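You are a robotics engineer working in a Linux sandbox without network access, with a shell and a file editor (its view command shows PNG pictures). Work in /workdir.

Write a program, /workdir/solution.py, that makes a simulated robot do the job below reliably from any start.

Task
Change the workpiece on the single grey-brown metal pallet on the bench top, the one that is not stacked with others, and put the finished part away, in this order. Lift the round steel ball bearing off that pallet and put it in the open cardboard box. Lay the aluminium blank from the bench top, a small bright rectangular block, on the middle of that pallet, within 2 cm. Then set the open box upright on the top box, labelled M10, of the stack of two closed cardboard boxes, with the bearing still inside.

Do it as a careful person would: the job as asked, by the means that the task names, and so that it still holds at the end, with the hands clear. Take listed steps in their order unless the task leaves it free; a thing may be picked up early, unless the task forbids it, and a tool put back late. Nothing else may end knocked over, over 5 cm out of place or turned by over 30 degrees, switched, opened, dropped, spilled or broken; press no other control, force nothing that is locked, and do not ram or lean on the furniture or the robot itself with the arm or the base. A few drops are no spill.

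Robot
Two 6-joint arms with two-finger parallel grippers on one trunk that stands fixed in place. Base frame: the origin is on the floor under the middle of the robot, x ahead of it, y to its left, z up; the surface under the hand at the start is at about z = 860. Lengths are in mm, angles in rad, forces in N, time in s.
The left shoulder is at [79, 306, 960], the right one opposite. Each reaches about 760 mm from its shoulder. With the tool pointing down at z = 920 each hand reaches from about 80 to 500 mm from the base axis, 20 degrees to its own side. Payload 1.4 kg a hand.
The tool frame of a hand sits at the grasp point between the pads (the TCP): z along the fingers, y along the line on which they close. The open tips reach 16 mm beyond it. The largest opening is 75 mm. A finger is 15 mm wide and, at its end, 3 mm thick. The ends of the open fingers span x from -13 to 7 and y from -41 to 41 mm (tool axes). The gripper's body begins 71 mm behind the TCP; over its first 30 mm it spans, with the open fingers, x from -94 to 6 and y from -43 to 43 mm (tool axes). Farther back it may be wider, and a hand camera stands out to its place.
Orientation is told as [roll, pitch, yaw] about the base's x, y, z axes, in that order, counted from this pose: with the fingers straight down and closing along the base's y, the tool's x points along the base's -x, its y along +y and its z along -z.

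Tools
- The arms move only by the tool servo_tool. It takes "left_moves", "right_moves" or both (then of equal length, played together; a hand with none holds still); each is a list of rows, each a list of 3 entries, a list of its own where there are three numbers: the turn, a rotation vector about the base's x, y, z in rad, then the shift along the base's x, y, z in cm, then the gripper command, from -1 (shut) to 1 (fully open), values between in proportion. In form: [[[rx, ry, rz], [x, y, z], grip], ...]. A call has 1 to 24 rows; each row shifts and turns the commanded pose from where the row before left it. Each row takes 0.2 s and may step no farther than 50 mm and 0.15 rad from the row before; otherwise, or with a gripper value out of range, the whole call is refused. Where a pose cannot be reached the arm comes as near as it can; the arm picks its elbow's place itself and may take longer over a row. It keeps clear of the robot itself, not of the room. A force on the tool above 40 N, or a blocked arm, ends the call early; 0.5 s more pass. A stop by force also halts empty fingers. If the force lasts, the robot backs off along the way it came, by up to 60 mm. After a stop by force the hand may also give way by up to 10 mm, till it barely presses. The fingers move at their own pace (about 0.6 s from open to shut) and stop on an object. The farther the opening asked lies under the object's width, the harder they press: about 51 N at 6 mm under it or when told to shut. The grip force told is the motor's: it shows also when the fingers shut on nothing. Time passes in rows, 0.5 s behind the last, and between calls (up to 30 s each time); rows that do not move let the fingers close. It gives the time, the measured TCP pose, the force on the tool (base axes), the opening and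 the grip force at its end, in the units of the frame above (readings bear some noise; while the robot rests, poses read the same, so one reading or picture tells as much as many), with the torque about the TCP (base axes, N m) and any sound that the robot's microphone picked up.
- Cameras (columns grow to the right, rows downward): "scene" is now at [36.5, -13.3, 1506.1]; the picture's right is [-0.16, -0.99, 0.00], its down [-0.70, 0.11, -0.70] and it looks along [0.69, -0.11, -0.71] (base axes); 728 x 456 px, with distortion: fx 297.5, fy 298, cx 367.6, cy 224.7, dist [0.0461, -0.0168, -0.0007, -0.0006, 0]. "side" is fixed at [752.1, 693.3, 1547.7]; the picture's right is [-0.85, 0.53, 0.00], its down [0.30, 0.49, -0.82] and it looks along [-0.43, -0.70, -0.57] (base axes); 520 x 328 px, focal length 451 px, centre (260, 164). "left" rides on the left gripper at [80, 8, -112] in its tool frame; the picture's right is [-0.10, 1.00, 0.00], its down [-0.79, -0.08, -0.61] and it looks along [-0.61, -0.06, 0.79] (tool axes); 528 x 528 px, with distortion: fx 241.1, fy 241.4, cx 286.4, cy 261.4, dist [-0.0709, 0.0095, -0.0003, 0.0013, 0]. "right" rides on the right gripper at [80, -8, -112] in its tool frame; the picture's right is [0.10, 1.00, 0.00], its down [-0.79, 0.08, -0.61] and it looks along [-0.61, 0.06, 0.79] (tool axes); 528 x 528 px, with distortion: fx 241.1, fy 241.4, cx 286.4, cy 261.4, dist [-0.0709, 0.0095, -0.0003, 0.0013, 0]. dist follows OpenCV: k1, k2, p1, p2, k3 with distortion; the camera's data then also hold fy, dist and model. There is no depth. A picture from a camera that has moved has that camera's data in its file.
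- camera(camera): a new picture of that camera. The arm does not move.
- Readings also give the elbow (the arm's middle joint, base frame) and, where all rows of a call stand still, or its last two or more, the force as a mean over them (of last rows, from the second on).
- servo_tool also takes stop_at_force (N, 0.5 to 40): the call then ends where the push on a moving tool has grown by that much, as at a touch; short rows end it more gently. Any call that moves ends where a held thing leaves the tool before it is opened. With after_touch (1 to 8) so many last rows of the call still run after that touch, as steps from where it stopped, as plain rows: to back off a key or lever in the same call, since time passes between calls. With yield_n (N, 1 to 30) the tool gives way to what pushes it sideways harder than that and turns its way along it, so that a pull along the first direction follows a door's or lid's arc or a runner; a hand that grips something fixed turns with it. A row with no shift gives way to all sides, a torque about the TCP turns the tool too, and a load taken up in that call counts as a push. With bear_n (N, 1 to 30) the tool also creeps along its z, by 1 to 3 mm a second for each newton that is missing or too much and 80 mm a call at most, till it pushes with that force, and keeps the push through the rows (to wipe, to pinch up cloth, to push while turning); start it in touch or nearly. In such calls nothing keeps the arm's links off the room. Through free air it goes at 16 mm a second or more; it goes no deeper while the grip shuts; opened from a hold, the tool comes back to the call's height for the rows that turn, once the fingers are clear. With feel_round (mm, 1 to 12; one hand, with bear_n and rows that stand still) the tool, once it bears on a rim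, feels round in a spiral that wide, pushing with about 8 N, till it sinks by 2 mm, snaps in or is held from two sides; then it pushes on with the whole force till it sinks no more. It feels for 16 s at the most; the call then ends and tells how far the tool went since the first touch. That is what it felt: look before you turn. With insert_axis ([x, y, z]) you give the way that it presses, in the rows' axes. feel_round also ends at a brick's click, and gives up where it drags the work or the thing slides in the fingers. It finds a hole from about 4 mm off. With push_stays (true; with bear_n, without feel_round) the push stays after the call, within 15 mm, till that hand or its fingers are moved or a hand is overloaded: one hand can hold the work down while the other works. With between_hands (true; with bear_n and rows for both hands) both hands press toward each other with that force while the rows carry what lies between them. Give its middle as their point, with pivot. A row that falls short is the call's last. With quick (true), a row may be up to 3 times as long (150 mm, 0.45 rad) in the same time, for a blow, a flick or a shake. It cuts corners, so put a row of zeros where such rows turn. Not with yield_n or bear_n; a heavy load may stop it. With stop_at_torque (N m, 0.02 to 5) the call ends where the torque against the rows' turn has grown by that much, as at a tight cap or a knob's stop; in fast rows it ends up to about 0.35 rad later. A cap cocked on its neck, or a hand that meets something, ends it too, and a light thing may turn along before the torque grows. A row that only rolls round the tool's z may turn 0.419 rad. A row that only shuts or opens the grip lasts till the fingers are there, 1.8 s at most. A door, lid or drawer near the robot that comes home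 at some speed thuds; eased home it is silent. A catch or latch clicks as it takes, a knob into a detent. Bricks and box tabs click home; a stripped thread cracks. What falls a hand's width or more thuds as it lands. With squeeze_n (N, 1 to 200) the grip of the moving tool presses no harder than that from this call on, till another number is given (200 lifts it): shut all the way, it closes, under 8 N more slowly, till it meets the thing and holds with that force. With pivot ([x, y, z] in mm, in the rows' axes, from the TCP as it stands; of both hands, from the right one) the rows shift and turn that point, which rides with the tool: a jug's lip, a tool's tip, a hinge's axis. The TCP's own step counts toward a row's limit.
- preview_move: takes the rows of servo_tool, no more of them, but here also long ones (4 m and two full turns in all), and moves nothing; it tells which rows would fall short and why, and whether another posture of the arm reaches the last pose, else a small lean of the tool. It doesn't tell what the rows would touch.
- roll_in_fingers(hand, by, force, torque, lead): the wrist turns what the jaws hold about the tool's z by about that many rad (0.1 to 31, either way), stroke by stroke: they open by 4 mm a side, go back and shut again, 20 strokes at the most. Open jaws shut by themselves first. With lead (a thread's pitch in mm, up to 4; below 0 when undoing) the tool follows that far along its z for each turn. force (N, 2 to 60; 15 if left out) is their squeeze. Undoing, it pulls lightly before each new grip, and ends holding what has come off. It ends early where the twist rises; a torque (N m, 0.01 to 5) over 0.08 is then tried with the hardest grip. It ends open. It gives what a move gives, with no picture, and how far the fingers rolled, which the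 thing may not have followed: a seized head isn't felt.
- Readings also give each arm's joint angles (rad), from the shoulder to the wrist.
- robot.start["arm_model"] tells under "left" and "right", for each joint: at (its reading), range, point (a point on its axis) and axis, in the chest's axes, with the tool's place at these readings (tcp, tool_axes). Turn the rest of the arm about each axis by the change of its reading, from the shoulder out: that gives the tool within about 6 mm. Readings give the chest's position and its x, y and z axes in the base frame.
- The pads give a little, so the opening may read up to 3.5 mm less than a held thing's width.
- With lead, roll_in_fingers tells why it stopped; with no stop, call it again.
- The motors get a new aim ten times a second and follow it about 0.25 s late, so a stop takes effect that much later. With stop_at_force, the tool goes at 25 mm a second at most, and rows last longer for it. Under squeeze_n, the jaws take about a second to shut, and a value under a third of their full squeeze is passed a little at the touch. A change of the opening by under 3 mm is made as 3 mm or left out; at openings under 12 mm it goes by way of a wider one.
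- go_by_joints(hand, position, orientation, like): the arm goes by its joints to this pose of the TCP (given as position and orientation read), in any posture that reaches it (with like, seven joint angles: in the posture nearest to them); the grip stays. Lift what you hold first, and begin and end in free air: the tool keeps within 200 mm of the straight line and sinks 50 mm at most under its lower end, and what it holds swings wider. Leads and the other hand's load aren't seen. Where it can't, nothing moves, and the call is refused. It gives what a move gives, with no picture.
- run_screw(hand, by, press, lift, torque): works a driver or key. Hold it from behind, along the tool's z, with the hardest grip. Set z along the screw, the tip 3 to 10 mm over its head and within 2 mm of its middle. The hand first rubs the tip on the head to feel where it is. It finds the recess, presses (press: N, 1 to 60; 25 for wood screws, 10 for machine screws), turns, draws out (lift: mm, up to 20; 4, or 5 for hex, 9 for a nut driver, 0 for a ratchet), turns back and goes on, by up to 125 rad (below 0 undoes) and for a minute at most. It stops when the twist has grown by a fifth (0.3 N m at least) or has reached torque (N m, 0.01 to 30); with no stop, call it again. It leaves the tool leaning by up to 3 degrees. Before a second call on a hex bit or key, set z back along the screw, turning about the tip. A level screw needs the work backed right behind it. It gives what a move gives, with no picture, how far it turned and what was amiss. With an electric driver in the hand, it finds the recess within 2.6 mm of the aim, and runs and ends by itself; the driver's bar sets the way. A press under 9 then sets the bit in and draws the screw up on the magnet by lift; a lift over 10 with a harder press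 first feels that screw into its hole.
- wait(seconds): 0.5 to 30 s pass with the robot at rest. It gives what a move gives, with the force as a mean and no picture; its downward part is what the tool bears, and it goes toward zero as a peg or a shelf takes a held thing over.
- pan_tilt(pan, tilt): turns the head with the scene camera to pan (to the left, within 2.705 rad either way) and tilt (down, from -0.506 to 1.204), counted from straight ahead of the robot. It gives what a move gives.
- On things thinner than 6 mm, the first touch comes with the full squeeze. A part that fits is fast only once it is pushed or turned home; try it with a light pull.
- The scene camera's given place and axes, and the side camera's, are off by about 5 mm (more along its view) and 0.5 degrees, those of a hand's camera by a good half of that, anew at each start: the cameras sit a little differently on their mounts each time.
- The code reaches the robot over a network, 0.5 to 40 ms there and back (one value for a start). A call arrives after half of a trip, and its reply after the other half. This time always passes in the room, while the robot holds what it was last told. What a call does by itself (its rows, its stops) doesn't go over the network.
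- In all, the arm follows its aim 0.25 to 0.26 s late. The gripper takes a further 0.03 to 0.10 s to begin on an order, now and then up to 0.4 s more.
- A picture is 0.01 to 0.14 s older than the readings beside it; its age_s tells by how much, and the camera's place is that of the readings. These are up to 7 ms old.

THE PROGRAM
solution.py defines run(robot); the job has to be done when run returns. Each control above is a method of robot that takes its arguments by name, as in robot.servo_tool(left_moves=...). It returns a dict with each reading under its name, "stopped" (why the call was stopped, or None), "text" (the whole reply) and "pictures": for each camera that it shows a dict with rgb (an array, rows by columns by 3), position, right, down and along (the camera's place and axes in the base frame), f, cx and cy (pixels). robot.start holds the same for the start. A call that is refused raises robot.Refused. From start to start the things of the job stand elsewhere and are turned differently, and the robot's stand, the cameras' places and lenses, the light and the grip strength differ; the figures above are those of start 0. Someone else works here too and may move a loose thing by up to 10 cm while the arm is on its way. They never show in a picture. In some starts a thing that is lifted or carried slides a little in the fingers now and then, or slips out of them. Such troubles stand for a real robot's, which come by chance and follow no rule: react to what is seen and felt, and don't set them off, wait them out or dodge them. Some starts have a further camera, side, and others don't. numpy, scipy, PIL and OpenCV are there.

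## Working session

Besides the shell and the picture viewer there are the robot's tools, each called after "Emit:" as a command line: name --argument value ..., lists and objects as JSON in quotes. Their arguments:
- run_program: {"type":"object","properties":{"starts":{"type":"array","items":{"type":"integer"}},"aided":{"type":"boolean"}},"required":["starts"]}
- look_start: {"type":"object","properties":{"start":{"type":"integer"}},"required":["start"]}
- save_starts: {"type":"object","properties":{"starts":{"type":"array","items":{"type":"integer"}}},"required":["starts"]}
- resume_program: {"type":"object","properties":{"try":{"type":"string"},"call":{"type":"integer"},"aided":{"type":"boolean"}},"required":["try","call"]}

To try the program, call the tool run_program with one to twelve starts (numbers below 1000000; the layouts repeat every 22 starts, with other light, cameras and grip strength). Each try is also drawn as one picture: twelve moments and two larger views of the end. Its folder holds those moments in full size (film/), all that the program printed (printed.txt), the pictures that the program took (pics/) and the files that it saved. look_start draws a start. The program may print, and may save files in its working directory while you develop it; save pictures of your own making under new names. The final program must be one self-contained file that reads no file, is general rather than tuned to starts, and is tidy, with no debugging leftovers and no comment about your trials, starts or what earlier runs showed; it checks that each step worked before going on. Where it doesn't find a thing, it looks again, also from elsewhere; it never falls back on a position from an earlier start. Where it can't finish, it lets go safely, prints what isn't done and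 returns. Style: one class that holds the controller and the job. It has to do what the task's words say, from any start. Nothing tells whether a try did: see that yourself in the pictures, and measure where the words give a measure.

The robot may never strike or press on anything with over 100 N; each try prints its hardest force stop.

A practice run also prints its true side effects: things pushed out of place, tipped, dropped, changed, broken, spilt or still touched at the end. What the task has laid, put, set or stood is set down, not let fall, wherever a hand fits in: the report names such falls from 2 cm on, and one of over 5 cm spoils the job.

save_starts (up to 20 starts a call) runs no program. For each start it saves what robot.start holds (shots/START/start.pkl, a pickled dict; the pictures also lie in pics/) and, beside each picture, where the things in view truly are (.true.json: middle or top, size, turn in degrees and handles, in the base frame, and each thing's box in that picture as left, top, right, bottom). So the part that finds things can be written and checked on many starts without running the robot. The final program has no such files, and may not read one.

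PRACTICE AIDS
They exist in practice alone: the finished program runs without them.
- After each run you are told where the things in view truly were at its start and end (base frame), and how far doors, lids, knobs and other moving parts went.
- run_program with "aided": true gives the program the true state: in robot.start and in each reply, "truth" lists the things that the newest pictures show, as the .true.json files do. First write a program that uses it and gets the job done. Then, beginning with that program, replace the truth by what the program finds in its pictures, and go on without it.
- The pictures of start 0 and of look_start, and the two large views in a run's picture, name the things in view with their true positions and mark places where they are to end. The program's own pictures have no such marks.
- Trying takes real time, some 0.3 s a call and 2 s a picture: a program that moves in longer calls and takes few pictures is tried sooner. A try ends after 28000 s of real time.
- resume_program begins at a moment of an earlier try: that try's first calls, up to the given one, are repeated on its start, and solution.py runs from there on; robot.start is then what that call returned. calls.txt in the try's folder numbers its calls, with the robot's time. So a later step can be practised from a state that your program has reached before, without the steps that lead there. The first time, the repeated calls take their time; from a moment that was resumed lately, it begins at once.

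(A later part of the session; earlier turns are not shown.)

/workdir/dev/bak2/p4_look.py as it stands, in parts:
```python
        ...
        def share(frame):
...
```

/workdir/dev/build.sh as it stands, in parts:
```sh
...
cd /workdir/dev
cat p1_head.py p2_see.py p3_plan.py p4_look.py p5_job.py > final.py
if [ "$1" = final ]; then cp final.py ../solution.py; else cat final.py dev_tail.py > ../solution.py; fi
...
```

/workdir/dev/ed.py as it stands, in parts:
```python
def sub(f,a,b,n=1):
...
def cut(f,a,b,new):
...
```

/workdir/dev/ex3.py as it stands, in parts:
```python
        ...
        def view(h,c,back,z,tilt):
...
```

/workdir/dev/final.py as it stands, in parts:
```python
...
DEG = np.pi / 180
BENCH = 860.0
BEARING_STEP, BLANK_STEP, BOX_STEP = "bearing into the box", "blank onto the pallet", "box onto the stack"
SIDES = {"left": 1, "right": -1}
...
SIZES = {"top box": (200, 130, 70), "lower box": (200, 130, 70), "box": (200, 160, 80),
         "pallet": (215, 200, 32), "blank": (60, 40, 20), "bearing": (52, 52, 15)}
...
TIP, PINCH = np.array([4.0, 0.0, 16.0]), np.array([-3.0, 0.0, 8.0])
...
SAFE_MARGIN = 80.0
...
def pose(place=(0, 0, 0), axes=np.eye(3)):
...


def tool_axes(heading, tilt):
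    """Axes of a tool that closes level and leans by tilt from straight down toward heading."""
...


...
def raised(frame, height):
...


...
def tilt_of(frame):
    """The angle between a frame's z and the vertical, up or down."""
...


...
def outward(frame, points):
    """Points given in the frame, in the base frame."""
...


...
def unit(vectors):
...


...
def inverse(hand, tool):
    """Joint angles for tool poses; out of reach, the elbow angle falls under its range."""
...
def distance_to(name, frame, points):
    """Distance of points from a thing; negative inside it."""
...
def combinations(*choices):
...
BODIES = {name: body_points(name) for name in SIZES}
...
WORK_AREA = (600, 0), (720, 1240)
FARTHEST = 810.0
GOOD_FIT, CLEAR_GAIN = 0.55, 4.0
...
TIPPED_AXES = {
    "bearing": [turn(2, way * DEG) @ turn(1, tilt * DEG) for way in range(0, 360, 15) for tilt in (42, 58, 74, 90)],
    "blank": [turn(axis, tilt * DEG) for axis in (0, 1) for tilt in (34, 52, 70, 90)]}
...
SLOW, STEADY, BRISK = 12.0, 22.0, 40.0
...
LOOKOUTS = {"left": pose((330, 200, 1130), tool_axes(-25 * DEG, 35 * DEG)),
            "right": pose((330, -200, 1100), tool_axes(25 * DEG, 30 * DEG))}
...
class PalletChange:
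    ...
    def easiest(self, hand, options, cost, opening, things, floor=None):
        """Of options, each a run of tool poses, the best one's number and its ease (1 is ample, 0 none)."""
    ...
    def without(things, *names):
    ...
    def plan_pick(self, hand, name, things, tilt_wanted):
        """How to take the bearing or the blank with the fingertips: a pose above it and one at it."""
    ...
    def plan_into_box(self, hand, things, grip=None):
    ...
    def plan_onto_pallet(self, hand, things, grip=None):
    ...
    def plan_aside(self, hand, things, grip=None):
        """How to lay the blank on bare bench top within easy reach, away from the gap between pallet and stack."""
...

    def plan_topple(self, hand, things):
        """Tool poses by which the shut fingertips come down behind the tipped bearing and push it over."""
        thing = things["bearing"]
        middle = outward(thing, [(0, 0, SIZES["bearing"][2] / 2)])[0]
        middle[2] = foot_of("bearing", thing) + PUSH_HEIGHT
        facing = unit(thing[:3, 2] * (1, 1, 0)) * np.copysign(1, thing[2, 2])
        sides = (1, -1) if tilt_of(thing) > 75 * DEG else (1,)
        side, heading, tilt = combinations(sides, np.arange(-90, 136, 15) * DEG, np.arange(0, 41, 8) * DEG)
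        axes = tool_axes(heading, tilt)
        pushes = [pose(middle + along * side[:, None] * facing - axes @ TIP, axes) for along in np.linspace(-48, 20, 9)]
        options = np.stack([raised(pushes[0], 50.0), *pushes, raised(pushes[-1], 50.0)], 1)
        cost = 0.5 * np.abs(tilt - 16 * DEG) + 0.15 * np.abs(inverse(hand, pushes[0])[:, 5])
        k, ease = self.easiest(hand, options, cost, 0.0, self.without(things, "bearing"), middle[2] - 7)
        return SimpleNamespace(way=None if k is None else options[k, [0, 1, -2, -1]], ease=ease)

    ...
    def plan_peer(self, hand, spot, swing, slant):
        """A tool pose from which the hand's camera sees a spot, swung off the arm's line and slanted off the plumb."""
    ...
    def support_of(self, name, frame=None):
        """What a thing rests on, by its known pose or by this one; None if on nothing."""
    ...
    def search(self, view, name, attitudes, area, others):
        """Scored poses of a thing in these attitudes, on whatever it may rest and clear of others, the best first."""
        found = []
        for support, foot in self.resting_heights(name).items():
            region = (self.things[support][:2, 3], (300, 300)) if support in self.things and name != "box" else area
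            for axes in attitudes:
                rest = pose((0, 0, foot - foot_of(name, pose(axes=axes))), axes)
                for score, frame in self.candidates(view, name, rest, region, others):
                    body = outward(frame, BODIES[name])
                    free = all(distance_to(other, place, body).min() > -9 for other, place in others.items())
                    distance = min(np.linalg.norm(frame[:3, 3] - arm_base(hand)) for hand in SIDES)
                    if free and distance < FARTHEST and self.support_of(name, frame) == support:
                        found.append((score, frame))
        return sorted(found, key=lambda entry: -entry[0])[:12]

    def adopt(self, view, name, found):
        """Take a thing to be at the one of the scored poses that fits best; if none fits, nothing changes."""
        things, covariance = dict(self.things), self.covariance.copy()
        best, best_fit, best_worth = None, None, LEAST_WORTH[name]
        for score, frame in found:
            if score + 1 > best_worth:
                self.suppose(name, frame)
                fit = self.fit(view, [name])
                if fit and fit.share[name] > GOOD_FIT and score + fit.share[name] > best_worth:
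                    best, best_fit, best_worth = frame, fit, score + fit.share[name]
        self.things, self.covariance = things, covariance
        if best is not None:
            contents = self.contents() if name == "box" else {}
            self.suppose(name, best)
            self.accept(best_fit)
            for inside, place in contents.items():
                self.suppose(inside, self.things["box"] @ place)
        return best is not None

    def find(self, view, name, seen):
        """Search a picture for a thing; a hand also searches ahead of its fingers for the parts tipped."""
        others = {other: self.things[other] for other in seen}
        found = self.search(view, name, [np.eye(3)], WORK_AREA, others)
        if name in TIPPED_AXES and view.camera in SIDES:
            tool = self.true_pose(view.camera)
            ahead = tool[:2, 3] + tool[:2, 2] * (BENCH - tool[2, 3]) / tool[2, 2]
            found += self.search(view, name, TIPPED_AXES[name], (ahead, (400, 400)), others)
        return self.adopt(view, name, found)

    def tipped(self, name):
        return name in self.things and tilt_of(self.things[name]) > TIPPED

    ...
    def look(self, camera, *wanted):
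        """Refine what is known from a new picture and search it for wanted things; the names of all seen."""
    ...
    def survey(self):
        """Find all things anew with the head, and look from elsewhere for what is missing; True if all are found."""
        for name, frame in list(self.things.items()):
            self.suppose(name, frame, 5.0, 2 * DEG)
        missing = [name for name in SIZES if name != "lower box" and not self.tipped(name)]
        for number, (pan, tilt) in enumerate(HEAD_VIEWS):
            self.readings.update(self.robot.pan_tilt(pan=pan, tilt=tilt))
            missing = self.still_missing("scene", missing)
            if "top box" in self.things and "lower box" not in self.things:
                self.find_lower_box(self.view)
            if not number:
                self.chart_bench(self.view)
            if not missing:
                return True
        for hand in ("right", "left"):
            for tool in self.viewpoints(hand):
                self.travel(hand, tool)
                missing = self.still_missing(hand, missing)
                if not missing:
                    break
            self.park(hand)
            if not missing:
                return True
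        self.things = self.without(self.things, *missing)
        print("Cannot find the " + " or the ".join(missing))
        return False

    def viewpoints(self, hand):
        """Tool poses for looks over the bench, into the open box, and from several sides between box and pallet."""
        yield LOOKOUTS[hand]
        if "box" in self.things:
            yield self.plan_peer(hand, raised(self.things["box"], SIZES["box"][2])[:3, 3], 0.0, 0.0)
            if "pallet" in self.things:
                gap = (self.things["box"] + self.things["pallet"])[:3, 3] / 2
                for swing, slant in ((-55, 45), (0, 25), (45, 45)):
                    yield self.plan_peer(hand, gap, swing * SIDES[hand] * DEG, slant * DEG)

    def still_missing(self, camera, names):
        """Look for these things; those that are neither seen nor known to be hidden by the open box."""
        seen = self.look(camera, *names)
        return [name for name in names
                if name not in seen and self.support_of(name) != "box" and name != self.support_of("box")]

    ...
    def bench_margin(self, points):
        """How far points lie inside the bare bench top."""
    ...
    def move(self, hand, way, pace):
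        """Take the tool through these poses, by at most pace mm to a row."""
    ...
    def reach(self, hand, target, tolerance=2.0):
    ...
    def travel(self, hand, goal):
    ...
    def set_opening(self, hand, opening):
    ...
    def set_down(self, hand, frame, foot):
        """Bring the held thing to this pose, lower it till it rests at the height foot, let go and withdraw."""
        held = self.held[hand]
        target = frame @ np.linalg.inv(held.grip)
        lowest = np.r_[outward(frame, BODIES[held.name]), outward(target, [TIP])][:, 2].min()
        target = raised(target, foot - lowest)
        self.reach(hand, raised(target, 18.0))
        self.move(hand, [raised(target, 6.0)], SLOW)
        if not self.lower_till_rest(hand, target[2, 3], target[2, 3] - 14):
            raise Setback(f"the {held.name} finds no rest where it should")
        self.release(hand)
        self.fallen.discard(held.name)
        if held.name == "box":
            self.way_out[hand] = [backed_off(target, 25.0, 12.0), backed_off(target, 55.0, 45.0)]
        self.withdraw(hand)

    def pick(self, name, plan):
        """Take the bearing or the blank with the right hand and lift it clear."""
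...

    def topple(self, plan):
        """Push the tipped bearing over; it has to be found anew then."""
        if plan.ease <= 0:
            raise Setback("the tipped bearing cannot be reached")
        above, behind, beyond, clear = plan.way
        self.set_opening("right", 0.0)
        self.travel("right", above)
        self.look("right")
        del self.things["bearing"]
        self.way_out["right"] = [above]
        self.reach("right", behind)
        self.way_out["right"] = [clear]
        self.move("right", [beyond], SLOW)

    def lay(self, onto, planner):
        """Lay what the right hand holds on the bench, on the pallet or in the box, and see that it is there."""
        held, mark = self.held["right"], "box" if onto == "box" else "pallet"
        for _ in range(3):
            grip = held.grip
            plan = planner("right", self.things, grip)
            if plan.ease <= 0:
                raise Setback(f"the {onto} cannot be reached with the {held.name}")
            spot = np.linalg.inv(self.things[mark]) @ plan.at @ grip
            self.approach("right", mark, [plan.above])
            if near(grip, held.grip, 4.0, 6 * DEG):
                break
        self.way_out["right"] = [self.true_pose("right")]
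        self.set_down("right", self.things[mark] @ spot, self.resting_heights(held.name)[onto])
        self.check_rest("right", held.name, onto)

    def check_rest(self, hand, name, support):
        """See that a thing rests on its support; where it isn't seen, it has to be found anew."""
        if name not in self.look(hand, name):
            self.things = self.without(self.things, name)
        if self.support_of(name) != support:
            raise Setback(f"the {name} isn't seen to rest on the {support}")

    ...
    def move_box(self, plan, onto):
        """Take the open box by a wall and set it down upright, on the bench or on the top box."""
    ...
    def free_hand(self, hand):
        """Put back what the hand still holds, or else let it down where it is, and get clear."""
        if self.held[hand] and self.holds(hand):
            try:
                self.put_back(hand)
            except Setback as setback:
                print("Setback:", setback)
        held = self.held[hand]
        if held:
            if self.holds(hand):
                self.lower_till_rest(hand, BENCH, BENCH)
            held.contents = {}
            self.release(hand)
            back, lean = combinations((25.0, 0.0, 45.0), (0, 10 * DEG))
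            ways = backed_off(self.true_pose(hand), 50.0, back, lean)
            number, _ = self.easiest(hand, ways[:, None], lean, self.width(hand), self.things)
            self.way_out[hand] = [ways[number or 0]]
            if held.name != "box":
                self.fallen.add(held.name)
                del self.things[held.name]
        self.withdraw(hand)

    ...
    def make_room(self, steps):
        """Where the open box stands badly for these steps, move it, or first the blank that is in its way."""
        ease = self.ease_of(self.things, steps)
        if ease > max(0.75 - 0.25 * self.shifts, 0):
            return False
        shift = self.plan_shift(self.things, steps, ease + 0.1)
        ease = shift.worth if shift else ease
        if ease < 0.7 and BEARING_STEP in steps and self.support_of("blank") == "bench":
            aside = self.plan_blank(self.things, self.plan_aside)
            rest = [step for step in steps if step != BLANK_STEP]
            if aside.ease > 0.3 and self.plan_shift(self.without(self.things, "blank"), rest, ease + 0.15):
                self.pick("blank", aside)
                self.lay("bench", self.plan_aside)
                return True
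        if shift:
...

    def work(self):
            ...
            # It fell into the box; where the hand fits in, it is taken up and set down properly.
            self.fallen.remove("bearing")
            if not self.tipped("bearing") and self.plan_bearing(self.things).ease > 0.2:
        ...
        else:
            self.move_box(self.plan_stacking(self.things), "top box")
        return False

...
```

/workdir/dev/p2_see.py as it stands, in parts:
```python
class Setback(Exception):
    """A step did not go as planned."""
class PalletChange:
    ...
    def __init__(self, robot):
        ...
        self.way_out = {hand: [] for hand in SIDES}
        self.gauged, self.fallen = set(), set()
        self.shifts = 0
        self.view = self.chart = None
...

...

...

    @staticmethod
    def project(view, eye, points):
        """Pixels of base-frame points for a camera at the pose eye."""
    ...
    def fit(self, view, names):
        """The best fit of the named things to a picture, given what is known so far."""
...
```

```bash
cd /workdir/dev; for f in p1_head p2_see p3_plan p4_look p5_job; do diff bak2/$f.py $f.py; done; cat t_tipb.py; cat dev_tail.py; cat dev_fault.py; cat ../nt.sh
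```

```text
50a51
> SAFE_MARGIN = 80.0
190,191c191,200
< def ring(corners, z):
<     points = at_height(corners, z)
---
> def upper_face(name, axes):
>     """Corners of the face of a thing that looks up when it is turned to these axes."""
>     size, axis = np.array(SIZES[name]), np.abs(axes[2]).argmax()
>     if name != "blank":
>         return at_height(outline(name), size[2])
>     corners = np.insert(rectangle(*np.delete(size, axis)), axis, np.sign(axes[2, axis]) * size[axis] / 2, 1)
>     return corners + (0, 0, size[2] / 2)
> 
> 
> def loop(points):
194a204,207
> def ring(corners, z):
>     return loop(at_height(corners, z))
> 
> 
264c277
<                 points += [corners, edge_samples(list(zip(corners, np.roll(corners, 1, 0))), 22)[:, 0]]
---
>                 points += [corners, edge_samples(loop(corners), 22)[:, 0]]
325,328c338,342
< # A bearing that has fallen may lean or stand on its rim.
< TIPPED = 30 * DEG
< TIPPED_AXES = [turn(2, way * DEG) @ turn(1, tilt * DEG) for way in range(0, 360, 15) for tilt in (42, 58, 74, 90)]
< PUSH_HEIGHT = 39.0
---
> # A part that has fallen may lean or stand on edge.
> TIPPED = 20 * DEG
> TIPPED_AXES = {
>     "bearing": [turn(2, way * DEG) @ turn(1, tilt * DEG) for way in range(0, 360, 15) for tilt in (42, 58, 74, 90)],
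>     "blank": [turn(axis, tilt * DEG) for axis in (0, 1) for tilt in (34, 52, 70, 90)]}
336c336,337
<         face = outward(rest, [(0, 0, SIZES[name][2])])[0]
---
>         corners = outward(rest, upper_face(name, rest[:3, :3]))
>         face = corners.mean(0)
340c341
<             scores = [self.ring_score(view, top, rest[:3, :3])]
---
>             angles, scores = np.zeros(1), [self.ring_score(view, top, rest[:3, :3])]
346,347c347,352
<             scores = self.outline_scores(top, name, (np.clip(colour, -1, 1) * top.shown).astype(np.float32))
<         score, angle = np.max(scores, 0), np.argmax(scores, 0) * np.pi / len(scores)
---
>             colour = (np.clip(colour, -1, 1) * top.shown * (tilt_of(rest) < TIPPED)).astype(np.float32)
>             angles = np.linspace(0, np.pi if np.ptp(corners[:, 2]) < 1 else 2 * np.pi, 45, endpoint=False)
>             sight = top.points.mean((0, 1)) - self.camera_pose(view)[:3, 3]
>             flatten = np.c_[np.eye(2), -sight[:2] / sight[2]]
>             scores = self.outline_scores(top, corners - face, flatten @ turn(2, angles), colour)
>         score, angle = np.max(scores, 0), angles[np.argmax(scores, 0)]
356,357c361,362
<     def outline_scores(top, name, colour):
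<         """For each turn of a thing, how well its outline and colour suit each place of a top view."""
---
>     def outline_scores(top, corners, mappings, colour):
>         """For each mapping of a face into a top view, how well its outline and colour suit each place there."""
362,363c367,368
<         rim = edge_samples(ring(outline(name), 0), top.scale / 2)
<         reach = int(np.hypot(*SIZES[name][:2]) / 2 / top.scale) + 6
---
>         rim = edge_samples(loop(corners), top.scale / 2)
>         reach = int(np.abs(mappings @ corners.T).max() / top.scale) + 6
365,367c370,372
<         for angle in np.arange(0, 180, 4) * DEG:
<             points, pieces = rim[:, 0] @ turn(2, angle).T, rim[:, 1] @ turn(2, angle).T
<             cells = np.round(points[:, :2] / top.scale).astype(int) + reach
---
>         for mapping in mappings:
>             points, pieces = rim[:, 0] @ mapping.T, rim[:, 1] @ mapping.T
>             cells = np.round(points / top.scale).astype(int) + reach
20a21,25
>     def load_room(self, hand, tools, things):
>         """The least distance of the held thing from the things."""
>         points = outward(tools @ self.held[hand].grip, BODIES[self.held[hand].name])
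>         return np.min([distance_to(name, frame, points).min(-1) for name, frame in things.items()], 0)
> 
117a123,138
>     def plan_lift(self, hand, way):
>         """A way up with the held thing, bent in from the bench's edge as far as there is room."""
>         held, tool = self.held[hand], self.true_pose(hand)
>         x, y = combinations(np.arange(-60, 61, 15), np.arange(-60, 61, 15))
>         shifts = pose(np.c_[x, y, np.zeros(len(x))])
>         first = line(raised(tool, 10.0), way[0], 3)
>         options = np.stack([pose(share * shifts[:, :3, 3]) @ stage
>                             for share, stage in zip((0, 0.5, 1, 1), [*first, way[-1]])], 1)
>         margin = self.bench_margin((options[:, 2:] @ held.grip)[..., :3, 3]).min(1)
>         others = self.without(self.things, held.name)
>         rooms = self.load_room(hand, options, others)
>         cost = np.maximum(SAFE_MARGIN - margin, 0) / 40 + np.hypot(x, y) / 300
>         cost += np.maximum(np.minimum(rooms[len(x) // 2], 15) - rooms, 0).max(1) / 4
>         number, _ = self.easiest(hand, options, cost, self.width(hand), others, held.home[2, 3])
>         return way if number is None or cost[number] >= cost[len(x) // 2] else list(options[number])
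> 
180,182c201,203
<                 if goal is not None and ease - take.cost - goal_cost[goal] > best.worth:
<                     best = SimpleNamespace(hand=take.hand, grip=take.grip, goal=goals[goal], ease=ease,
<                                            worth=ease - take.cost - goal_cost[goal])
---
>                 worth = -np.inf if goal is None else ease - take.cost - goal_cost[goal]
>                 if worth > best.worth and self.carry_way(take.hand, things, take.grip, goals[goal]):
>                     best = SimpleNamespace(hand=take.hand, grip=take.grip, goal=goals[goal], ease=ease, worth=worth)
245c266
<                 if plan.ease > 0.1 and plan.worth > best_worth and self.carry_way(hand, things, plan.grip, plan.goal):
---
>                 if plan.ease > 0.1 and plan.worth > best_worth:
315,321c336,341
<                 points = outward(way @ held.grip, BODIES[held.name])
<                 rooms = np.minimum(rooms, self.bench_margin(points).min(1))
<                 for name, frame in things.items():
<                     rooms = np.minimum(rooms, distance_to(name, frame, points).min(1))
<             lack = self.lack_of_room(way, rooms, 22.0 if held else 40.0)
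<             if not held:
<                 lack = max(lack, self.lack_of_room(way, (way[:, 2, 3] - BENCH) / 2, 65.0) * 2 - 10)
---
>                 margins = self.bench_margin((way @ held.grip)[:, :3, 3])
>                 lack = max(self.lack_of_room(way, np.minimum(rooms, self.load_room(hand, way, things)), 22.0),
>                            self.lack_of_room(way, margins, SAFE_MARGIN) / 3)
>             else:
>                 lack = max(self.lack_of_room(way, rooms, 40.0),
>                            self.lack_of_room(way, (way[:, 2, 3] - BENCH) / 2, 65.0) * 2 - 10)
78c78
<         """Search a picture for a thing; a hand also searches ahead of its fingers for the bearing tipped."""
---
>         """Search a picture for a thing; a hand also searches ahead of its fingers for the parts tipped."""
80,86c80,85
<         if self.adopt(view, name, self.search(view, name, [np.eye(3)], WORK_AREA, others)):
<             return True
<         if name != "bearing" or view.camera not in SIDES:
<             return False
<         tool = self.true_pose(view.camera)
<         ahead = tool[:2, 3] + tool[:2, 2] * (BENCH - tool[2, 3]) / tool[2, 2]
<         return self.adopt(view, name, self.search(view, name, TIPPED_AXES, (ahead, (400, 400)), others))
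---
>         found = self.search(view, name, [np.eye(3)], WORK_AREA, others)
>         if name in TIPPED_AXES and view.camera in SIDES:
>             tool = self.true_pose(view.camera)
>             ahead = tool[:2, 3] + tool[:2, 2] * (BENCH - tool[2, 3]) / tool[2, 2]
>             found += self.search(view, name, TIPPED_AXES[name], (ahead, (400, 400)), others)
>         return self.adopt(view, name, found)
98,99c97,98
<         def share(frame):
<             self.suppose("lower box", frame, spin=10 * DEG)
---
>         def merit(frame):
>             self.suppose("lower box", frame, 4.0, 8 * DEG)
101c100
<             return found.share["lower box"] if found else 0
---
>             return found.merit if found else -np.inf
103c102,103
<         self.suppose("lower box", max(under @ pose((0, 0, 0), turn(2, np.arange(0, 180, 30) * DEG)), key=share))
---
>         turned = under @ pose((0, 0, 0), turn(2, np.arange(0, 180, 15) * DEG))
>         self.suppose("lower box", max(turned, key=merit), 4.0, 8 * DEG)
135c135
<         """Find all things anew with the head; look from elsewhere for what is missing."""
---
>         """Find all things anew with the head, and look from elsewhere for what is missing; True if all are found."""
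147c147
<                 return
---
>                 return True
156c156
<                 return
---
>                 return True
158c158,159
<         raise Setback("cannot find the " + " or the ".join(missing))
---
>         print("Cannot find the " + " or the ".join(missing))
>         return False
86a87
>         self.way_out["right"] = self.plan_lift("right", self.way_out["right"])
224,225c225,226
<         """Look over the bench and do the next step; True when none is left."""
<         self.survey()
---
>         """Look over the bench and do the next step; True when there is no more to be done."""
>         found = any(self.survey() for _ in range(3))
227c228
<         if not steps:
---
>         if not found or not steps:
from rp import *
from multiprocessing import Pool
NM={'blank':'aluminium blank','bearing':'ball bearing'}
def job(a):
    r,call,name=a; D=load(r); J,sn=at(D,call); v=J.take_view(sn['camera'])
    trs=[(abs(s['call']-call),t) for s in D['snaps'] for t in s['rep']['truth'] if t['name']==NM[name] and s['call']>=call]
    tr=min(trs,key=lambda x:x[0])[1] if trs else {'centre':[0,0,0]}
    if tr['centre'][2]<800: tr={'centre':[*J.things['pallet'][:2,3]+(-50,120),0]}
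    inview=any(t['name']==NM[name] for t in sn['rep']['truth'])
    J.things.pop(name,None); others=dict(J.things); out='%s %d %s %s tilt %s:'%(r[4:],call,sn['camera'][0],'IN' if inview else 'out',tr.get('tilt'))
    tool=J.true_pose(v.camera); ahead=tool[:2,3]+tool[:2,2]*(BENCH-tool[2,3])/tool[2,2]
    out+=' off %d'%np.abs(ahead-tr['centre'][:2]).max()
    for lab,att,area in (('tip',TIPPED_AXES[name],(tr['centre'][:2]+np.array([25,-30]),(260,260))),):
        t=time.time(); C=J.search(v,name,att,area,others); t=time.time()-t; R=[]
        for sc,fr in C:
            if sc<0.3: continue
            J.suppose(name,fr); f=J.fit(v,[name])
            if f:
                F=nudged(J.things[name],f.steps[-6:]); R.append((sc+f.share[name],sc,f.share[name],f.length[name],np.linalg.norm(outward(F,[(0,0,SIZES[name][2]/2)])[0]-tr['centre']),tilt_of(F)/DEG))
        J.things.pop(name,None); R.sort(key=lambda x:-x[0])
        show=R[:1]+[x for x in R[1:] if (x[4]<12)!=(R[0][4]<12)][:1]
        for x in show: out+=' | %s %.2f (%.2f %.2f/%d) e%.0f t%.0f'%((lab,)+x)
    return out+' %.0fs\n'%t
if __name__=='__main__':
    jobs=[]
    for a in sys.argv[2:]:
        r,lo,hi=a.split(':'); jobs+=[(r,s['call'],sys.argv[1]) for s in load(r)['snaps'] if int(lo)<=s['call']<=int(hi) and s['camera']!='scene']
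    with Pool(2) as p: print(''.join(p.map(job,jobs,1)))


# ---- development only
import pickle, time, copy, traceback
np.set_printoptions(precision=1, suppress=True, linewidth=200)
NAMES = {'packing box': 'box', 'pallet': 'pallet', 'ball bearing': 'bearing', 'aluminium blank': 'blank'}


def truth_of(rep):
    out = {}
    for t in rep.get('truth') or []:
        n = NAMES.get(t['name']) or (t['name'] == 'stud box' and ('top box' if t['centre'][2] > 930 else 'lower box'))
        if n and not (n == 'pallet' and (t['centre'][1] < -480 or t['centre'][0] > 700)):
            out[n] = t
    return out


class Logged:
    def __init__(s, robot):
        s.r = robot; s.start = robot.start; s.Refused = robot.Refused; s.log = []; s.truth = {}

    def __getattr__(s, name):
        def call(**k):
            rep = getattr(s.r, name)(**k)
            s.log.append((name, k, {a: b for a, b in rep.items() if a != 'pictures'}))
            if name == 'camera':
                s.last_pic = rep; s.truth = truth_of(rep)
            return rep
        return call


class Dev(PalletChange):
    def __init__(s, robot):
        super().__init__(robot); s.notes = open('notes.txt', 'w'); s.snaps = []

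    def note(s, *a):
        print('%3d %5.1f' % (len(s.robot.log), s.readings['clock']), *a, file=s.notes, flush=True)

    def state(s):
        return copy.deepcopy({k: getattr(s, k) for k in ('things', 'held', 'opening', 'errors', 'covariance', 'way_out', 'gauged', 'shifts', 'fallen')} | {'readings': {k: v for k, v in s.readings.items() if k != 'pictures'}})

    def fit(s, view, names):
        f = super().fit(view, names)
        s.fits.append(' '.join('%s %.2f/%d' % (n[:3], f.share[n], f.length[n]) for n in f.share if f.length[n]) if f else 'none')
        return f
    fits = []

    def look(s, camera, *wanted):
        st = s.state(); s.fits = []; t = time.process_time()
        seen = super().look(camera, *wanted); miss = [n for n in wanted if n not in seen]
        s.snaps.append(dict(call=len(s.robot.log), camera=camera, wanted=wanted, before=st, after=s.state(), rep=s.robot.last_pic))
        err = ''
        for n, tr in s.robot.truth.items():
            if n in s.things:
                e = outward(s.things[n], [(-9 * (n == 'pallet'), 0, SIZES[n][2] / 2)])[0] - tr['centre']
                if (n in wanted and len(wanted) < 3) or np.abs(e).max() > 16 or any(h and h.name == n for h in s.held.values()):
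                    err += ' %s%s' % (n[:3], e.round().astype(int)) + (' tilt %.0f/%.0f' % (tilt_of(s.things[n]) / DEG, tr['tilt']) if tr.get('tilt', 0) > 1.5 or tilt_of(s.things[n]) > 1.5 * DEG else '')
        s.note('look', camera, wanted, 'MISS %s' % miss if miss else '', '|', ' ; '.join(s.fits[-4:] if len(s.fits) < 7 else ['%d fits' % len(s.fits), s.fits[-1]]), '|', err, '%.1fs' % (time.process_time() - t))
        return seen

    def servo(s, hand, steps):
        a = s.true_pose(hand)
        try:
            super().servo(hand, steps)
        finally:
            b = s.true_pose(hand)
            s.note('   servo', hand[0], len(steps), 'ask', np.sum(steps, 0)[:3], 'got', difference(a, b)[:3], 'at', b[:3, 3], 'tilt %.0f' % (tilt_of(b) / DEG), 'F', np.array(s.readings[hand + '_ft_force']), 'w', s.width(hand), s.readings['stopped'] or '')


def _settle(s, hand, target, tolerance=2.0):
    try:
        PalletChange.settle(s, hand, target, tolerance)
    finally:
        m = difference(s.true_pose(hand), target); off = max(np.linalg.norm(m[:3]), 90 * np.linalg.norm(m[3:]))
        if off > 7: s.note('OFF %.0f' % off, m[:3], 'margin %.2f' % s.joint_margin(hand, target))


Dev.settle = _settle


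def traced(name):
    def method(s, *a, **k):
        s.note(name.upper(), *[x for x in a if isinstance(x, (str, int, float))])
        try:
            return getattr(PalletChange, name)(s, *a, **k)
        except Setback as e:
            if not hasattr(e, 'told'):
                e.told = True; s.note('SETBACK', e)
            raise
    return method


for _n in 'pick topple lay move_box set_down grasp release put_back gauge work'.split():
    setattr(Dev, _n, traced(_n))


def run(robot):
    r = Logged(robot); J = Dev(r)
    try:
        J.run()
    except KeyError as e:
        if 'study' not in str(e): traceback.print_exc()
    except Exception:
        traceback.print_exc(); J.note(traceback.format_exc())
    finally:
        pickle.dump(dict(log=r.log, snaps=J.snaps), open('log.pkl', 'wb'))


# ---- development only: own faults, to exercise the recovery
def edge_of(s, other, F):
    q = inward(s.things[other], F[None, :3, 3])[0]
    return (np.abs(q[:2]) - np.array(SIZES[other][:2]) / 2).max()

RULES = {
    'boxhigh': ('box', lambda s, F: F[2, 3] > 1000),
    'boxshift': ('box', lambda s, F: np.linalg.norm((F - s.held_now.home)[:2, 3]) > 30),
    'boxover': ('box', lambda s, F: F[2, 3] > 1000 and np.linalg.norm((F - s.things['top box'])[:2, 3]) < 35),
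    'gap': ('bearing', lambda s, F: edge_of(s, 'pallet', F) > 30),
    'bedge': ('bearing', lambda s, F: edge_of(s, 'pallet', F) > 8),
    'brim': ('bearing', lambda s, F: edge_of(s, 'box', F) < 8),
    'kedge': ('blank', lambda s, F: edge_of(s, 'pallet', F) < 10),
}
for _d in range(-30, 31):
    RULES['bedge%d' % _d] = ('bearing', lambda s, F, d=_d: edge_of(s, 'pallet', F) > d)
    RULES['brim%d' % _d] = ('bearing', lambda s, F, d=_d: edge_of(s, 'box', F) < d)
    RULES['kedge%d' % _d] = ('blank', lambda s, F, d=_d: edge_of(s, 'pallet', F) < d)
_move = PalletChange.move


def study(s, hand, name):
    s.free_hand(hand); s.park(hand)
    place = s.things.pop(name); s.note('PLACE', place[:3, 3])
    s.look('scene')
    for h in ('right', 'left'):
        s.travel(h, s.plan_peer(h, place)); s.look(h); s.snaps[-1]['place'] = place; s.snaps[-1]['name'] = name
        if h == 'right': s.park(h)
    print([t for t in s.robot.last_pic['truth'] if NAMES.get(t['name']) == name])
    raise KeyError('study done')


def faulty_move(s, hand, way, pace):
    held = s.held_now = s.held[hand]
    if not hasattr(s, 'fault'):
        t = truth_of(s.robot.start)['box']['centre']
        s.fault = FAULTS.get((int(t[0]), int(t[1]))); s.note('FAULT', s.fault)
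    if held and s.fault:
        kind, rule = s.fault.split(':'); name, test = RULES[rule]
        if held.name == name:
            poses = [s.true_pose(hand)] + list(way)
            for i, (a, b) in enumerate(zip(poses, poses[1:])):
                for p in line(a, b, 30):
                    if test(s, p @ held.grip):
                        s.fault = None
                        _move(s, hand, list(way[:i]) + [p], pace); s.settle(hand, p, 4.0)
                        if kind in ('drop', 'study'):
                            s.opening[hand] = min(held.width + 16, 75); s.servo(hand, [np.zeros(6)] * 4)
                            s.set_opening(hand, 0.0)
                        if kind == 'study':
                            study(s, hand, name)
                        raise Setback('own fault')
    _move(s, hand, way, pace)


Dev.move = faulty_move
#!/bin/bash
# nt.sh RUN [from to] [all]
f=$(ls -d /workdir/runs/$1*|head -1)/notes.txt
awk -v a=${2:-0} -v b=${3:-9999} '$1>=a && $1<=b' $f | ( [ -n "$4" ] && cat || grep -v "servo" ) | sed 's/  */ /g; s/\[ /[/g' | cut -c1-190
```

```bash
cd /workdir; for s in 45 49 56 63; do echo "=== $s"; grep -v "^ *#" runs/015_start$s/printed.txt | cut -c1-220 | head -40; done
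```

```text
=== 45
Setback: the bearing isn't where it was
Setback: own fault
Cannot find the blank
Cannot find the blank
Setback: the blank cannot be reached
Setback: the blank cannot be reached
Setback: the blank cannot be reached
Setback: the blank cannot be reached
Setback: the blank cannot be reached
Setback: the blank cannot be reached
Setback: the blank cannot be reached
Setback: the blank cannot be reached
Setback: the blank cannot be reached
Setback: the blank cannot be reached
Setback: the blank cannot be reached
Setback: the blank cannot be reached
Setback: the blank cannot be reached
Setback: the blank cannot be reached
Setback: the blank cannot be reached
Not done: blank onto the pallet, box onto the stack
=== 49
Setback: own fault
Setback: the right hand doesn't see the blank
Setback: the right hand doesn't see the blank
Setback: the right hand doesn't see the blank
Setback: the right hand doesn't see the blank
Setback: the right hand doesn't see the blank
Setback: the right hand doesn't see the blank
Setback: the right hand doesn't see the blank
Setback: the right hand doesn't see the blank
Setback: the right hand doesn't see the blank
Setback: the right hand doesn't see the blank
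Setback: the right hand doesn't see the blank
Setback: the right hand doesn't see the blank
Setback: the right hand doesn't see the blank
Setback: the right hand doesn't see the blank
Setback: the right hand doesn't see the blank
Setback: the right hand doesn't see the blank
Setback: the right hand doesn't see the blank
Not done: blank onto the pallet, box onto the stack
=== 56
Setback: the right hand was stopped: stopped in row 6 (right hand): the held thing left the tool; the commanded pose is now the measured one
Setback: the right hand was stopped: stopped in row 5 (right hand): the held thing left the tool; the commanded pose is now the measured one
Setback: own fault
Cannot find the blank
Cannot find the blank
Setback: the right hand doesn't see the blank
Setback: the right hand doesn't see the blank
Setback: the right hand doesn't see the blank
Setback: the right hand doesn't see the blank
Setback: the right hand doesn't see the blank
Setback: the right hand doesn't see the blank
Setback: the right hand doesn't see the blank
Setback: the right hand doesn't see the blank
Setback: the right hand doesn't see the blank
Setback: the right hand doesn't see the blank
Setback: the right hand doesn't see the blank
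Setback: the right hand doesn't see the blank
Setback: the right hand doesn't see the blank
Setback: the right hand doesn't see the blank
Setback: the right hand doesn't see the blank
Not done: blank onto the pallet, box onto the stack
=== 63
Setback: own fault
Setback: the right hand doesn't see the blank
Setback: the right hand doesn't see the blank
Setback: the right hand doesn't see the blank
Setback: the right hand doesn't see the blank
Setback: the right hand doesn't see the blank
Setback: the right hand doesn't see the blank
Setback: the right hand doesn't see the blank
Setback: the right hand doesn't see the blank
Setback: the right hand doesn't see the blank
Setback: the right hand doesn't see the blank
Setback: the right hand doesn't see the blank
Setback: the right hand doesn't see the blank
Setback: the right hand doesn't see the blank
Setback: the right hand doesn't see the blank
Setback: the right hand doesn't see the blank
Setback: the right hand doesn't see the blank
Not done: blank onto the pallet, box onto the stack
```

```bash
cd /workdir/dev; cat ed.py; cat > e1.py <<'EOF'
from ed import *
sub('p1_head.py', '''# A part that has fallen may lean or stand on edge.
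TIPPED = 20 * DEG
''', '''# A part that has fallen may lean or stand on edge, somewhere in an area round the place of its fall.
TIPPED = 20 * DEG
FALL_AREAS = {"bearing": (400, 400), "blank": (170, 170)}
LEAST_TIPPED_EDGES = 130
''')
sub('p2_see.py', '''        self.gauged, self.fallen = set(), set()
''', '''        self.gauged, self.fallen = set(), {}
''') if 'self.gauged, self.fallen = set(), set()' in open('p2_see.py').read() else sub('p1_head.py', '''        self.gauged, self.fallen = set(), set()
''', '''        self.gauged, self.fallen = set(), {}
''')
cut('p3_plan.py', '    def plan_topple(', '    @staticmethod\n    def wall_grips', '''    def plan_topple(self, hand, name, things):
        """Tool poses by which the shut fingertips come down behind a tipped part and push it over."""
        thing, pallet = things[name], things["pallet"]
        heights = outward(thing, BODIES[name])[:, 2]
        middle = outward(thing, [(0, 0, SIZES[name][2] / 2)])[0]
        middle[2] = min(heights.max() - 10, heights.min() + 39)
        if distance_to("pallet", pallet, middle) < 70:
            middle[2] = max(middle[2], pallet[2, 3] + SIZES["pallet"][2] + 5)
        sides = (1, -1) if tilt_of(thing) > 75 * DEG else (np.sign(thing[2, 2]),)
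        side, heading, tilt = combinations(sides, np.arange(-90, 136, 15) * DEG, np.arange(0, 41, 8) * DEG)
        facing, axes = side[:, None] * unit(thing[:3, 2] * (1, 1, 0)), tool_axes(heading, tilt)
        pushes = [pose(middle + along * facing - axes @ TIP, axes) for along in np.linspace(-48, 20, 9)]
        options = np.stack([raised(pushes[0], 50.0), *pushes, raised(pushes[-1], 50.0)], 1)
        landing = (middle + 50 * facing) * (1, 1, 0) + (0, 0, BENCH + 10)
        uneven = (distance_to("pallet", pallet, landing) < 0) != (self.support_of(name) == "pallet")
        cost = (0.5 * np.abs(tilt - 16 * DEG) + 0.15 * np.abs(inverse(hand, pushes[0])[:, 5]) + 0.6 * uneven
                + np.maximum(1 - self.bench_margin(landing) / SAFE_MARGIN, 0))
        k, ease = self.easiest(hand, options, cost, 0.0, self.without(things, name), middle[2] - 7)
        return SimpleNamespace(way=None if k is None else options[k, [0, 1, -2, -1]], ease=ease)

    def plan_take(self, name, things, lay):
        """How the right hand takes a part that is to be laid by this plan, or first pushes it flat."""
        if lay.ease <= 0:
            return lay
        if self.tipped(name):
            return self.plan_topple("right", name, things)
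        return self.plan_pick("right", name, things, lay.tilt)

    def plan_bearing(self, things):
        lay = self.plan_into_box("right", things)
        plan = self.plan_take("bearing", things, lay)
        plan.ease = min(plan.ease, lay.ease)
        return plan

    def plan_blank(self, things):
        return self.plan_take("blank", things, self.plan_onto_pallet("right", things))

''')
sub('p4_look.py', '''                    if free and distance < FARTHEST and self.support_of(name, frame) == support:
''', '''                    inside = np.all(np.abs(frame[:2, 3] - area[0]) <= np.divide(area[1], 2))
                    if free and inside and distance < FARTHEST and self.support_of(name, frame) == support:
''')
sub('p4_look.py', '''                if fit and fit.share[name] > GOOD_FIT and score + fit.share[name] > best_worth:
''', '''                shown = fit and fit.length[name] > LEAST_TIPPED_EDGES * self.tipped(name)
                if shown and fit.share[name] > GOOD_FIT and score + fit.share[name] > best_worth:
''')
cut('p4_look.py', '    def find(self', '    def tipped(', '''    def find(self, view, name, seen):
        """Search a picture for a thing; a hand's camera also searches for a fallen part tipped."""
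        others = {other: self.things[other] for other in seen}
        found = self.search(view, name, [np.eye(3)], WORK_AREA, others)
        if name in self.fallen and view.camera in SIDES:
            place = self.things.get(name, self.fallen[name])[:2, 3]
            found += self.search(view, name, TIPPED_AXES[name], (place, FALL_AREAS[name]), others)
        return self.adopt(view, name, found)

''')
sub('p4_look.py', 'for tool in self.viewpoints(hand):', 'for tool in self.viewpoints(hand, missing):')
cut('p4_look.py', '    def viewpoints(', '    def still_missing(', '''    def viewpoints(self, hand, missing):
        """Tool poses for looks at where a part fell, over the bench, into the open box and behind it."""
        def around(spot):
            for swing, slant in ((0, 25), (-55, 45), (45, 45)):
                yield self.plan_peer(hand, np.r_[spot[:2], BENCH], swing * SIDES[hand] * DEG, slant * DEG)

        for name in set(missing) & set(self.fallen):
            yield from around(self.fallen[name][:3, 3])
        yield LOOKOUTS[hand]
        if "box" in self.things:
            yield self.plan_peer(hand, raised(self.things["box"], SIZES["box"][2])[:3, 3], 0.0, 0.0)
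            if "pallet" in self.things:
                yield from around((self.things["box"] + self.things["pallet"])[:3, 3] / 2)

''')
sub('p5_job.py', 'self.fallen.discard(held.name)', 'self.fallen.pop(held.name, None)')
cut('p5_job.py', '    def topple(', '    def lay(', '''    def topple(self, name, plan):
        """Push a tipped part over; it has to be found anew then."""
        if plan.ease <= 0:
            del self.things[name]
            raise Setback(f"the tipped {name} cannot be reached")
        above, behind, beyond, clear = plan.way
        self.set_opening("right", 0.0)
        self.travel("right", above)
        self.look("right")
        del self.things[name]
        self.fallen[name] = beyond
        self.way_out["right"] = [above]
        self.reach("right", behind)
        self.way_out["right"] = [clear]
        self.move("right", [beyond], SLOW)

''')
sub('p5_job.py', '''    def check_rest(self''', '''    def transfer(self, name, plan, onto, planner):
        """Take a part by this plan and lay it as the planner tells; a tipped one is only pushed flat for now."""
        if self.tipped(name):
            self.topple(name, plan)
        else:
            self.pick(name, plan)
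            self.lay(onto, planner)

    def check_rest(self''')
sub('p5_job.py', '''                self.fallen.add(held.name)
                del self.things[held.name]
''', '''                self.fallen[held.name] = self.things.pop(held.name)
''')
sub('p5_job.py', '''aside = self.plan_blank(self.things, self.plan_aside)''', '''aside = self.plan_take("blank", self.things, self.plan_aside("right", self.things))''')
sub('p5_job.py', '''                self.pick("blank", aside)
                self.lay("bench", self.plan_aside)
''', '''                self.transfer("blank", aside, "bench", self.plan_aside)
''')
cut('p5_job.py', '            self.fallen.remove("bearing")', '        else:\n            self.move_box(self.plan_stacking', '''            del self.fallen["bearing"]
            if not self.tipped("bearing") and self.plan_bearing(self.things).ease > 0.1:
                steps.insert(0, BEARING_STEP)
        if steps[0] == BEARING_STEP:
            self.transfer("bearing", self.plan_bearing(self.things), "box", self.plan_into_box)
        elif steps[0] == BLANK_STEP:
            self.transfer("blank", self.plan_blank(self.things), "pallet", self.plan_onto_pallet)
''')
EOF
python e1.py && ./build.sh; grep -n "fallen" final.py; cat t_plan.py; cat rp.py
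```

```text
def sub(f,a,b,n=1):
    s=open(f).read(); assert s.count(a)==n,(f,a,s.count(a)); open(f,'w').write(s.replace(a,b))
def cut(f,a,b,new):
    s=open(f).read(); i=s.index(a); j=s.index(b,i) if b else len(s); open(f,'w').write(s[:i]+new+s[j:])
1758 ../solution.py
338:# A part that has fallen may lean or stand on edge, somewhere in an area round the place of its fall.
368:        self.gauged, self.fallen = set(), {}
1175:        """Search a picture for a thing; a hand's camera also searches for a fallen part tipped."""
1178:        if name in self.fallen and view.camera in SIDES:
1179:            place = self.things.get(name, self.fallen[name])[:2, 3]
1263:        for name in set(missing) & set(self.fallen):
1264:            yield from around(self.fallen[name][:3, 3])
1453:        self.fallen.pop(held.name, None)
1479:        self.fallen[name] = beyond
1579:                self.fallen[held.name] = self.things.pop(held.name)
1586:        placed = self.support_of("blank") == "pallet" and "blank" not in self.fallen and np.linalg.norm(
1621:        if steps[0] != BEARING_STEP and "bearing" in self.fallen:
1623:            del self.fallen["bearing"]
from rp import *
exec("def true_things"+open('t_find.py').read().split("def true_things")[1].split("if __name__")[0])
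np.set_printoptions(precision=0,suppress=True,linewidth=170)
class Sim(PalletChange):
    def survey(s): return True
    def pick(s,name,plan):
        if plan.ease<=0: raise Setback('pick '+name)
        s.n=name; s.g=np.linalg.inv(plan.at)@s.things[name]; s.out+=' %s(%.1f t%d w%d'%(name[:3],plan.ease,plan.tilt/DEG,plan.width)
    def lay(s,onto,planner):
        p=planner('right',s.things,s.g)
        if p.ease<=0: raise Setback('lay')
        F=p.at@s.g; s.things[s.n]=pose((*F[:2,3],s.resting_heights(s.n)[onto]),turn(2,yaw_of(F))); s.out+='>%s %.1f)'%(onto if onto!='bench' else F[:2,3],p.ease)
    def move_box(s,p,onto):
        if p.ease<=0: raise Setback('box')
        if not s.carry_way(p.hand,s.things,p.grip,p.goal): raise Setback('way')
        c=s.contents(); s.things['box']=p.goal
        for n in c: s.things[n]=p.goal@c[n]
        s.out+=' BOX(%s %.1f t%d d%d%s)'%(p.hand[0],p.ease,tilt_of(p.grip)/DEG,80-p.grip[2,3],p.goal[:2,3] if onto=='bench' else '')
def setup(s,drift):
    J=Sim(Fake(start(s))); T=true_things(s); J.things=T; edge=T['pallet'][0,3]-165; J.out=''; J.gauged=set(SIDES)
    T['lower box']=raised(T['top box'],-70)@pose((0,0,0),turn(2,np.pi/2))
    J.bench_margin=lambda p:p[...,0]-edge
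    for h in SIDES: J.errors[h+' drift'][0]=drift
    return J,T
def play(J):
    try:
        for _ in range(8):
            if J.work(): return True
    except Setback as e: J.out+=' FAIL %s'%e
if __name__=='__main__':
  for s in map(int,sys.argv[2].split(',')) if len(sys.argv)>2 else range(22):
    J,T=setup(s,float(sys.argv[1])); t=time.time(); play(J)
    print(s,J.out,'%.0fs'%(time.time()-t),flush=True)
import sys,glob,pickle,time,copy
exec(compile(open('/workdir/dev/final.py').read(),'final.py','exec'))
sys.path.insert(0,'/workdir'); from lib0 import truth,start
from mont import mont
np.set_printoptions(precision=2,suppress=True,linewidth=170)
class Fake:
    def __init__(s,st): s.start=st; s.rep=st
    def camera(s,camera): return s.rep
def load(run_):
    d=sorted(glob.glob('/workdir/runs/%s*'%run_))[0]; return pickle.load(open(d+'/log.pkl','rb'))
def at(D,call,when='after'):
    sn=[s for s in D['snaps'] if s['call']==call][0]; st=copy.deepcopy(sn[when])
    rob=Fake(st['readings']); rob.rep=sn['rep']; J=PalletChange(rob)
    for k,v in st.items(): setattr(J,k,v)
    if 'head mount' in J.errors: J.errors={k.replace('head','scene'):v for k,v in J.errors.items()}
    return J,sn
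def overlay(J,v,names=None):
    im=v.rgb[...,::-1].copy(); eye=J.camera_pose(v); fr=dict(J.things); names=list(names or J.things)
    if v.camera in SIDES: fr['fingers']=J.true_pose(v.camera); names=['fingers']+names
    if names:
      S,o=J.visible_edges(v,eye,fr,names)
      if len(S):
        m=J.match_edges(v,eye,S,3); tol=0.6+0.3*np.linalg.norm(m.pull,axis=1)
        for u,d,c,t in zip(J.project(v,eye,S[:,0]),m.miss,m.clarity,tol): cv2.circle(im,tuple((u*8).astype(int)),9,(0,255,0) if abs(d)<1.3*t and c>0 else (0,0,255),-1,cv2.LINE_AA,3)
    cs,_=cv2.findContours(v.covered.astype(np.uint8),cv2.RETR_LIST,cv2.CHAIN_APPROX_NONE); cv2.drawContours(im,cs,-1,(255,200,0),1)
    return im
if __name__=='__main__':
    ims=[];labs=[]
    for a in sys.argv[3:]:
        r,cs=a.split(':'); D=load(r)
        for c in cs.split(','):
            J,sn=at(D,int(c)); ims.append(overlay(J,J.take_view(sn['camera']))); labs.append(r+':'+c)
    mont(ims,'/workdir/v/a.png',int(sys.argv[1]),float(sys.argv[2]),labels=labs)
```

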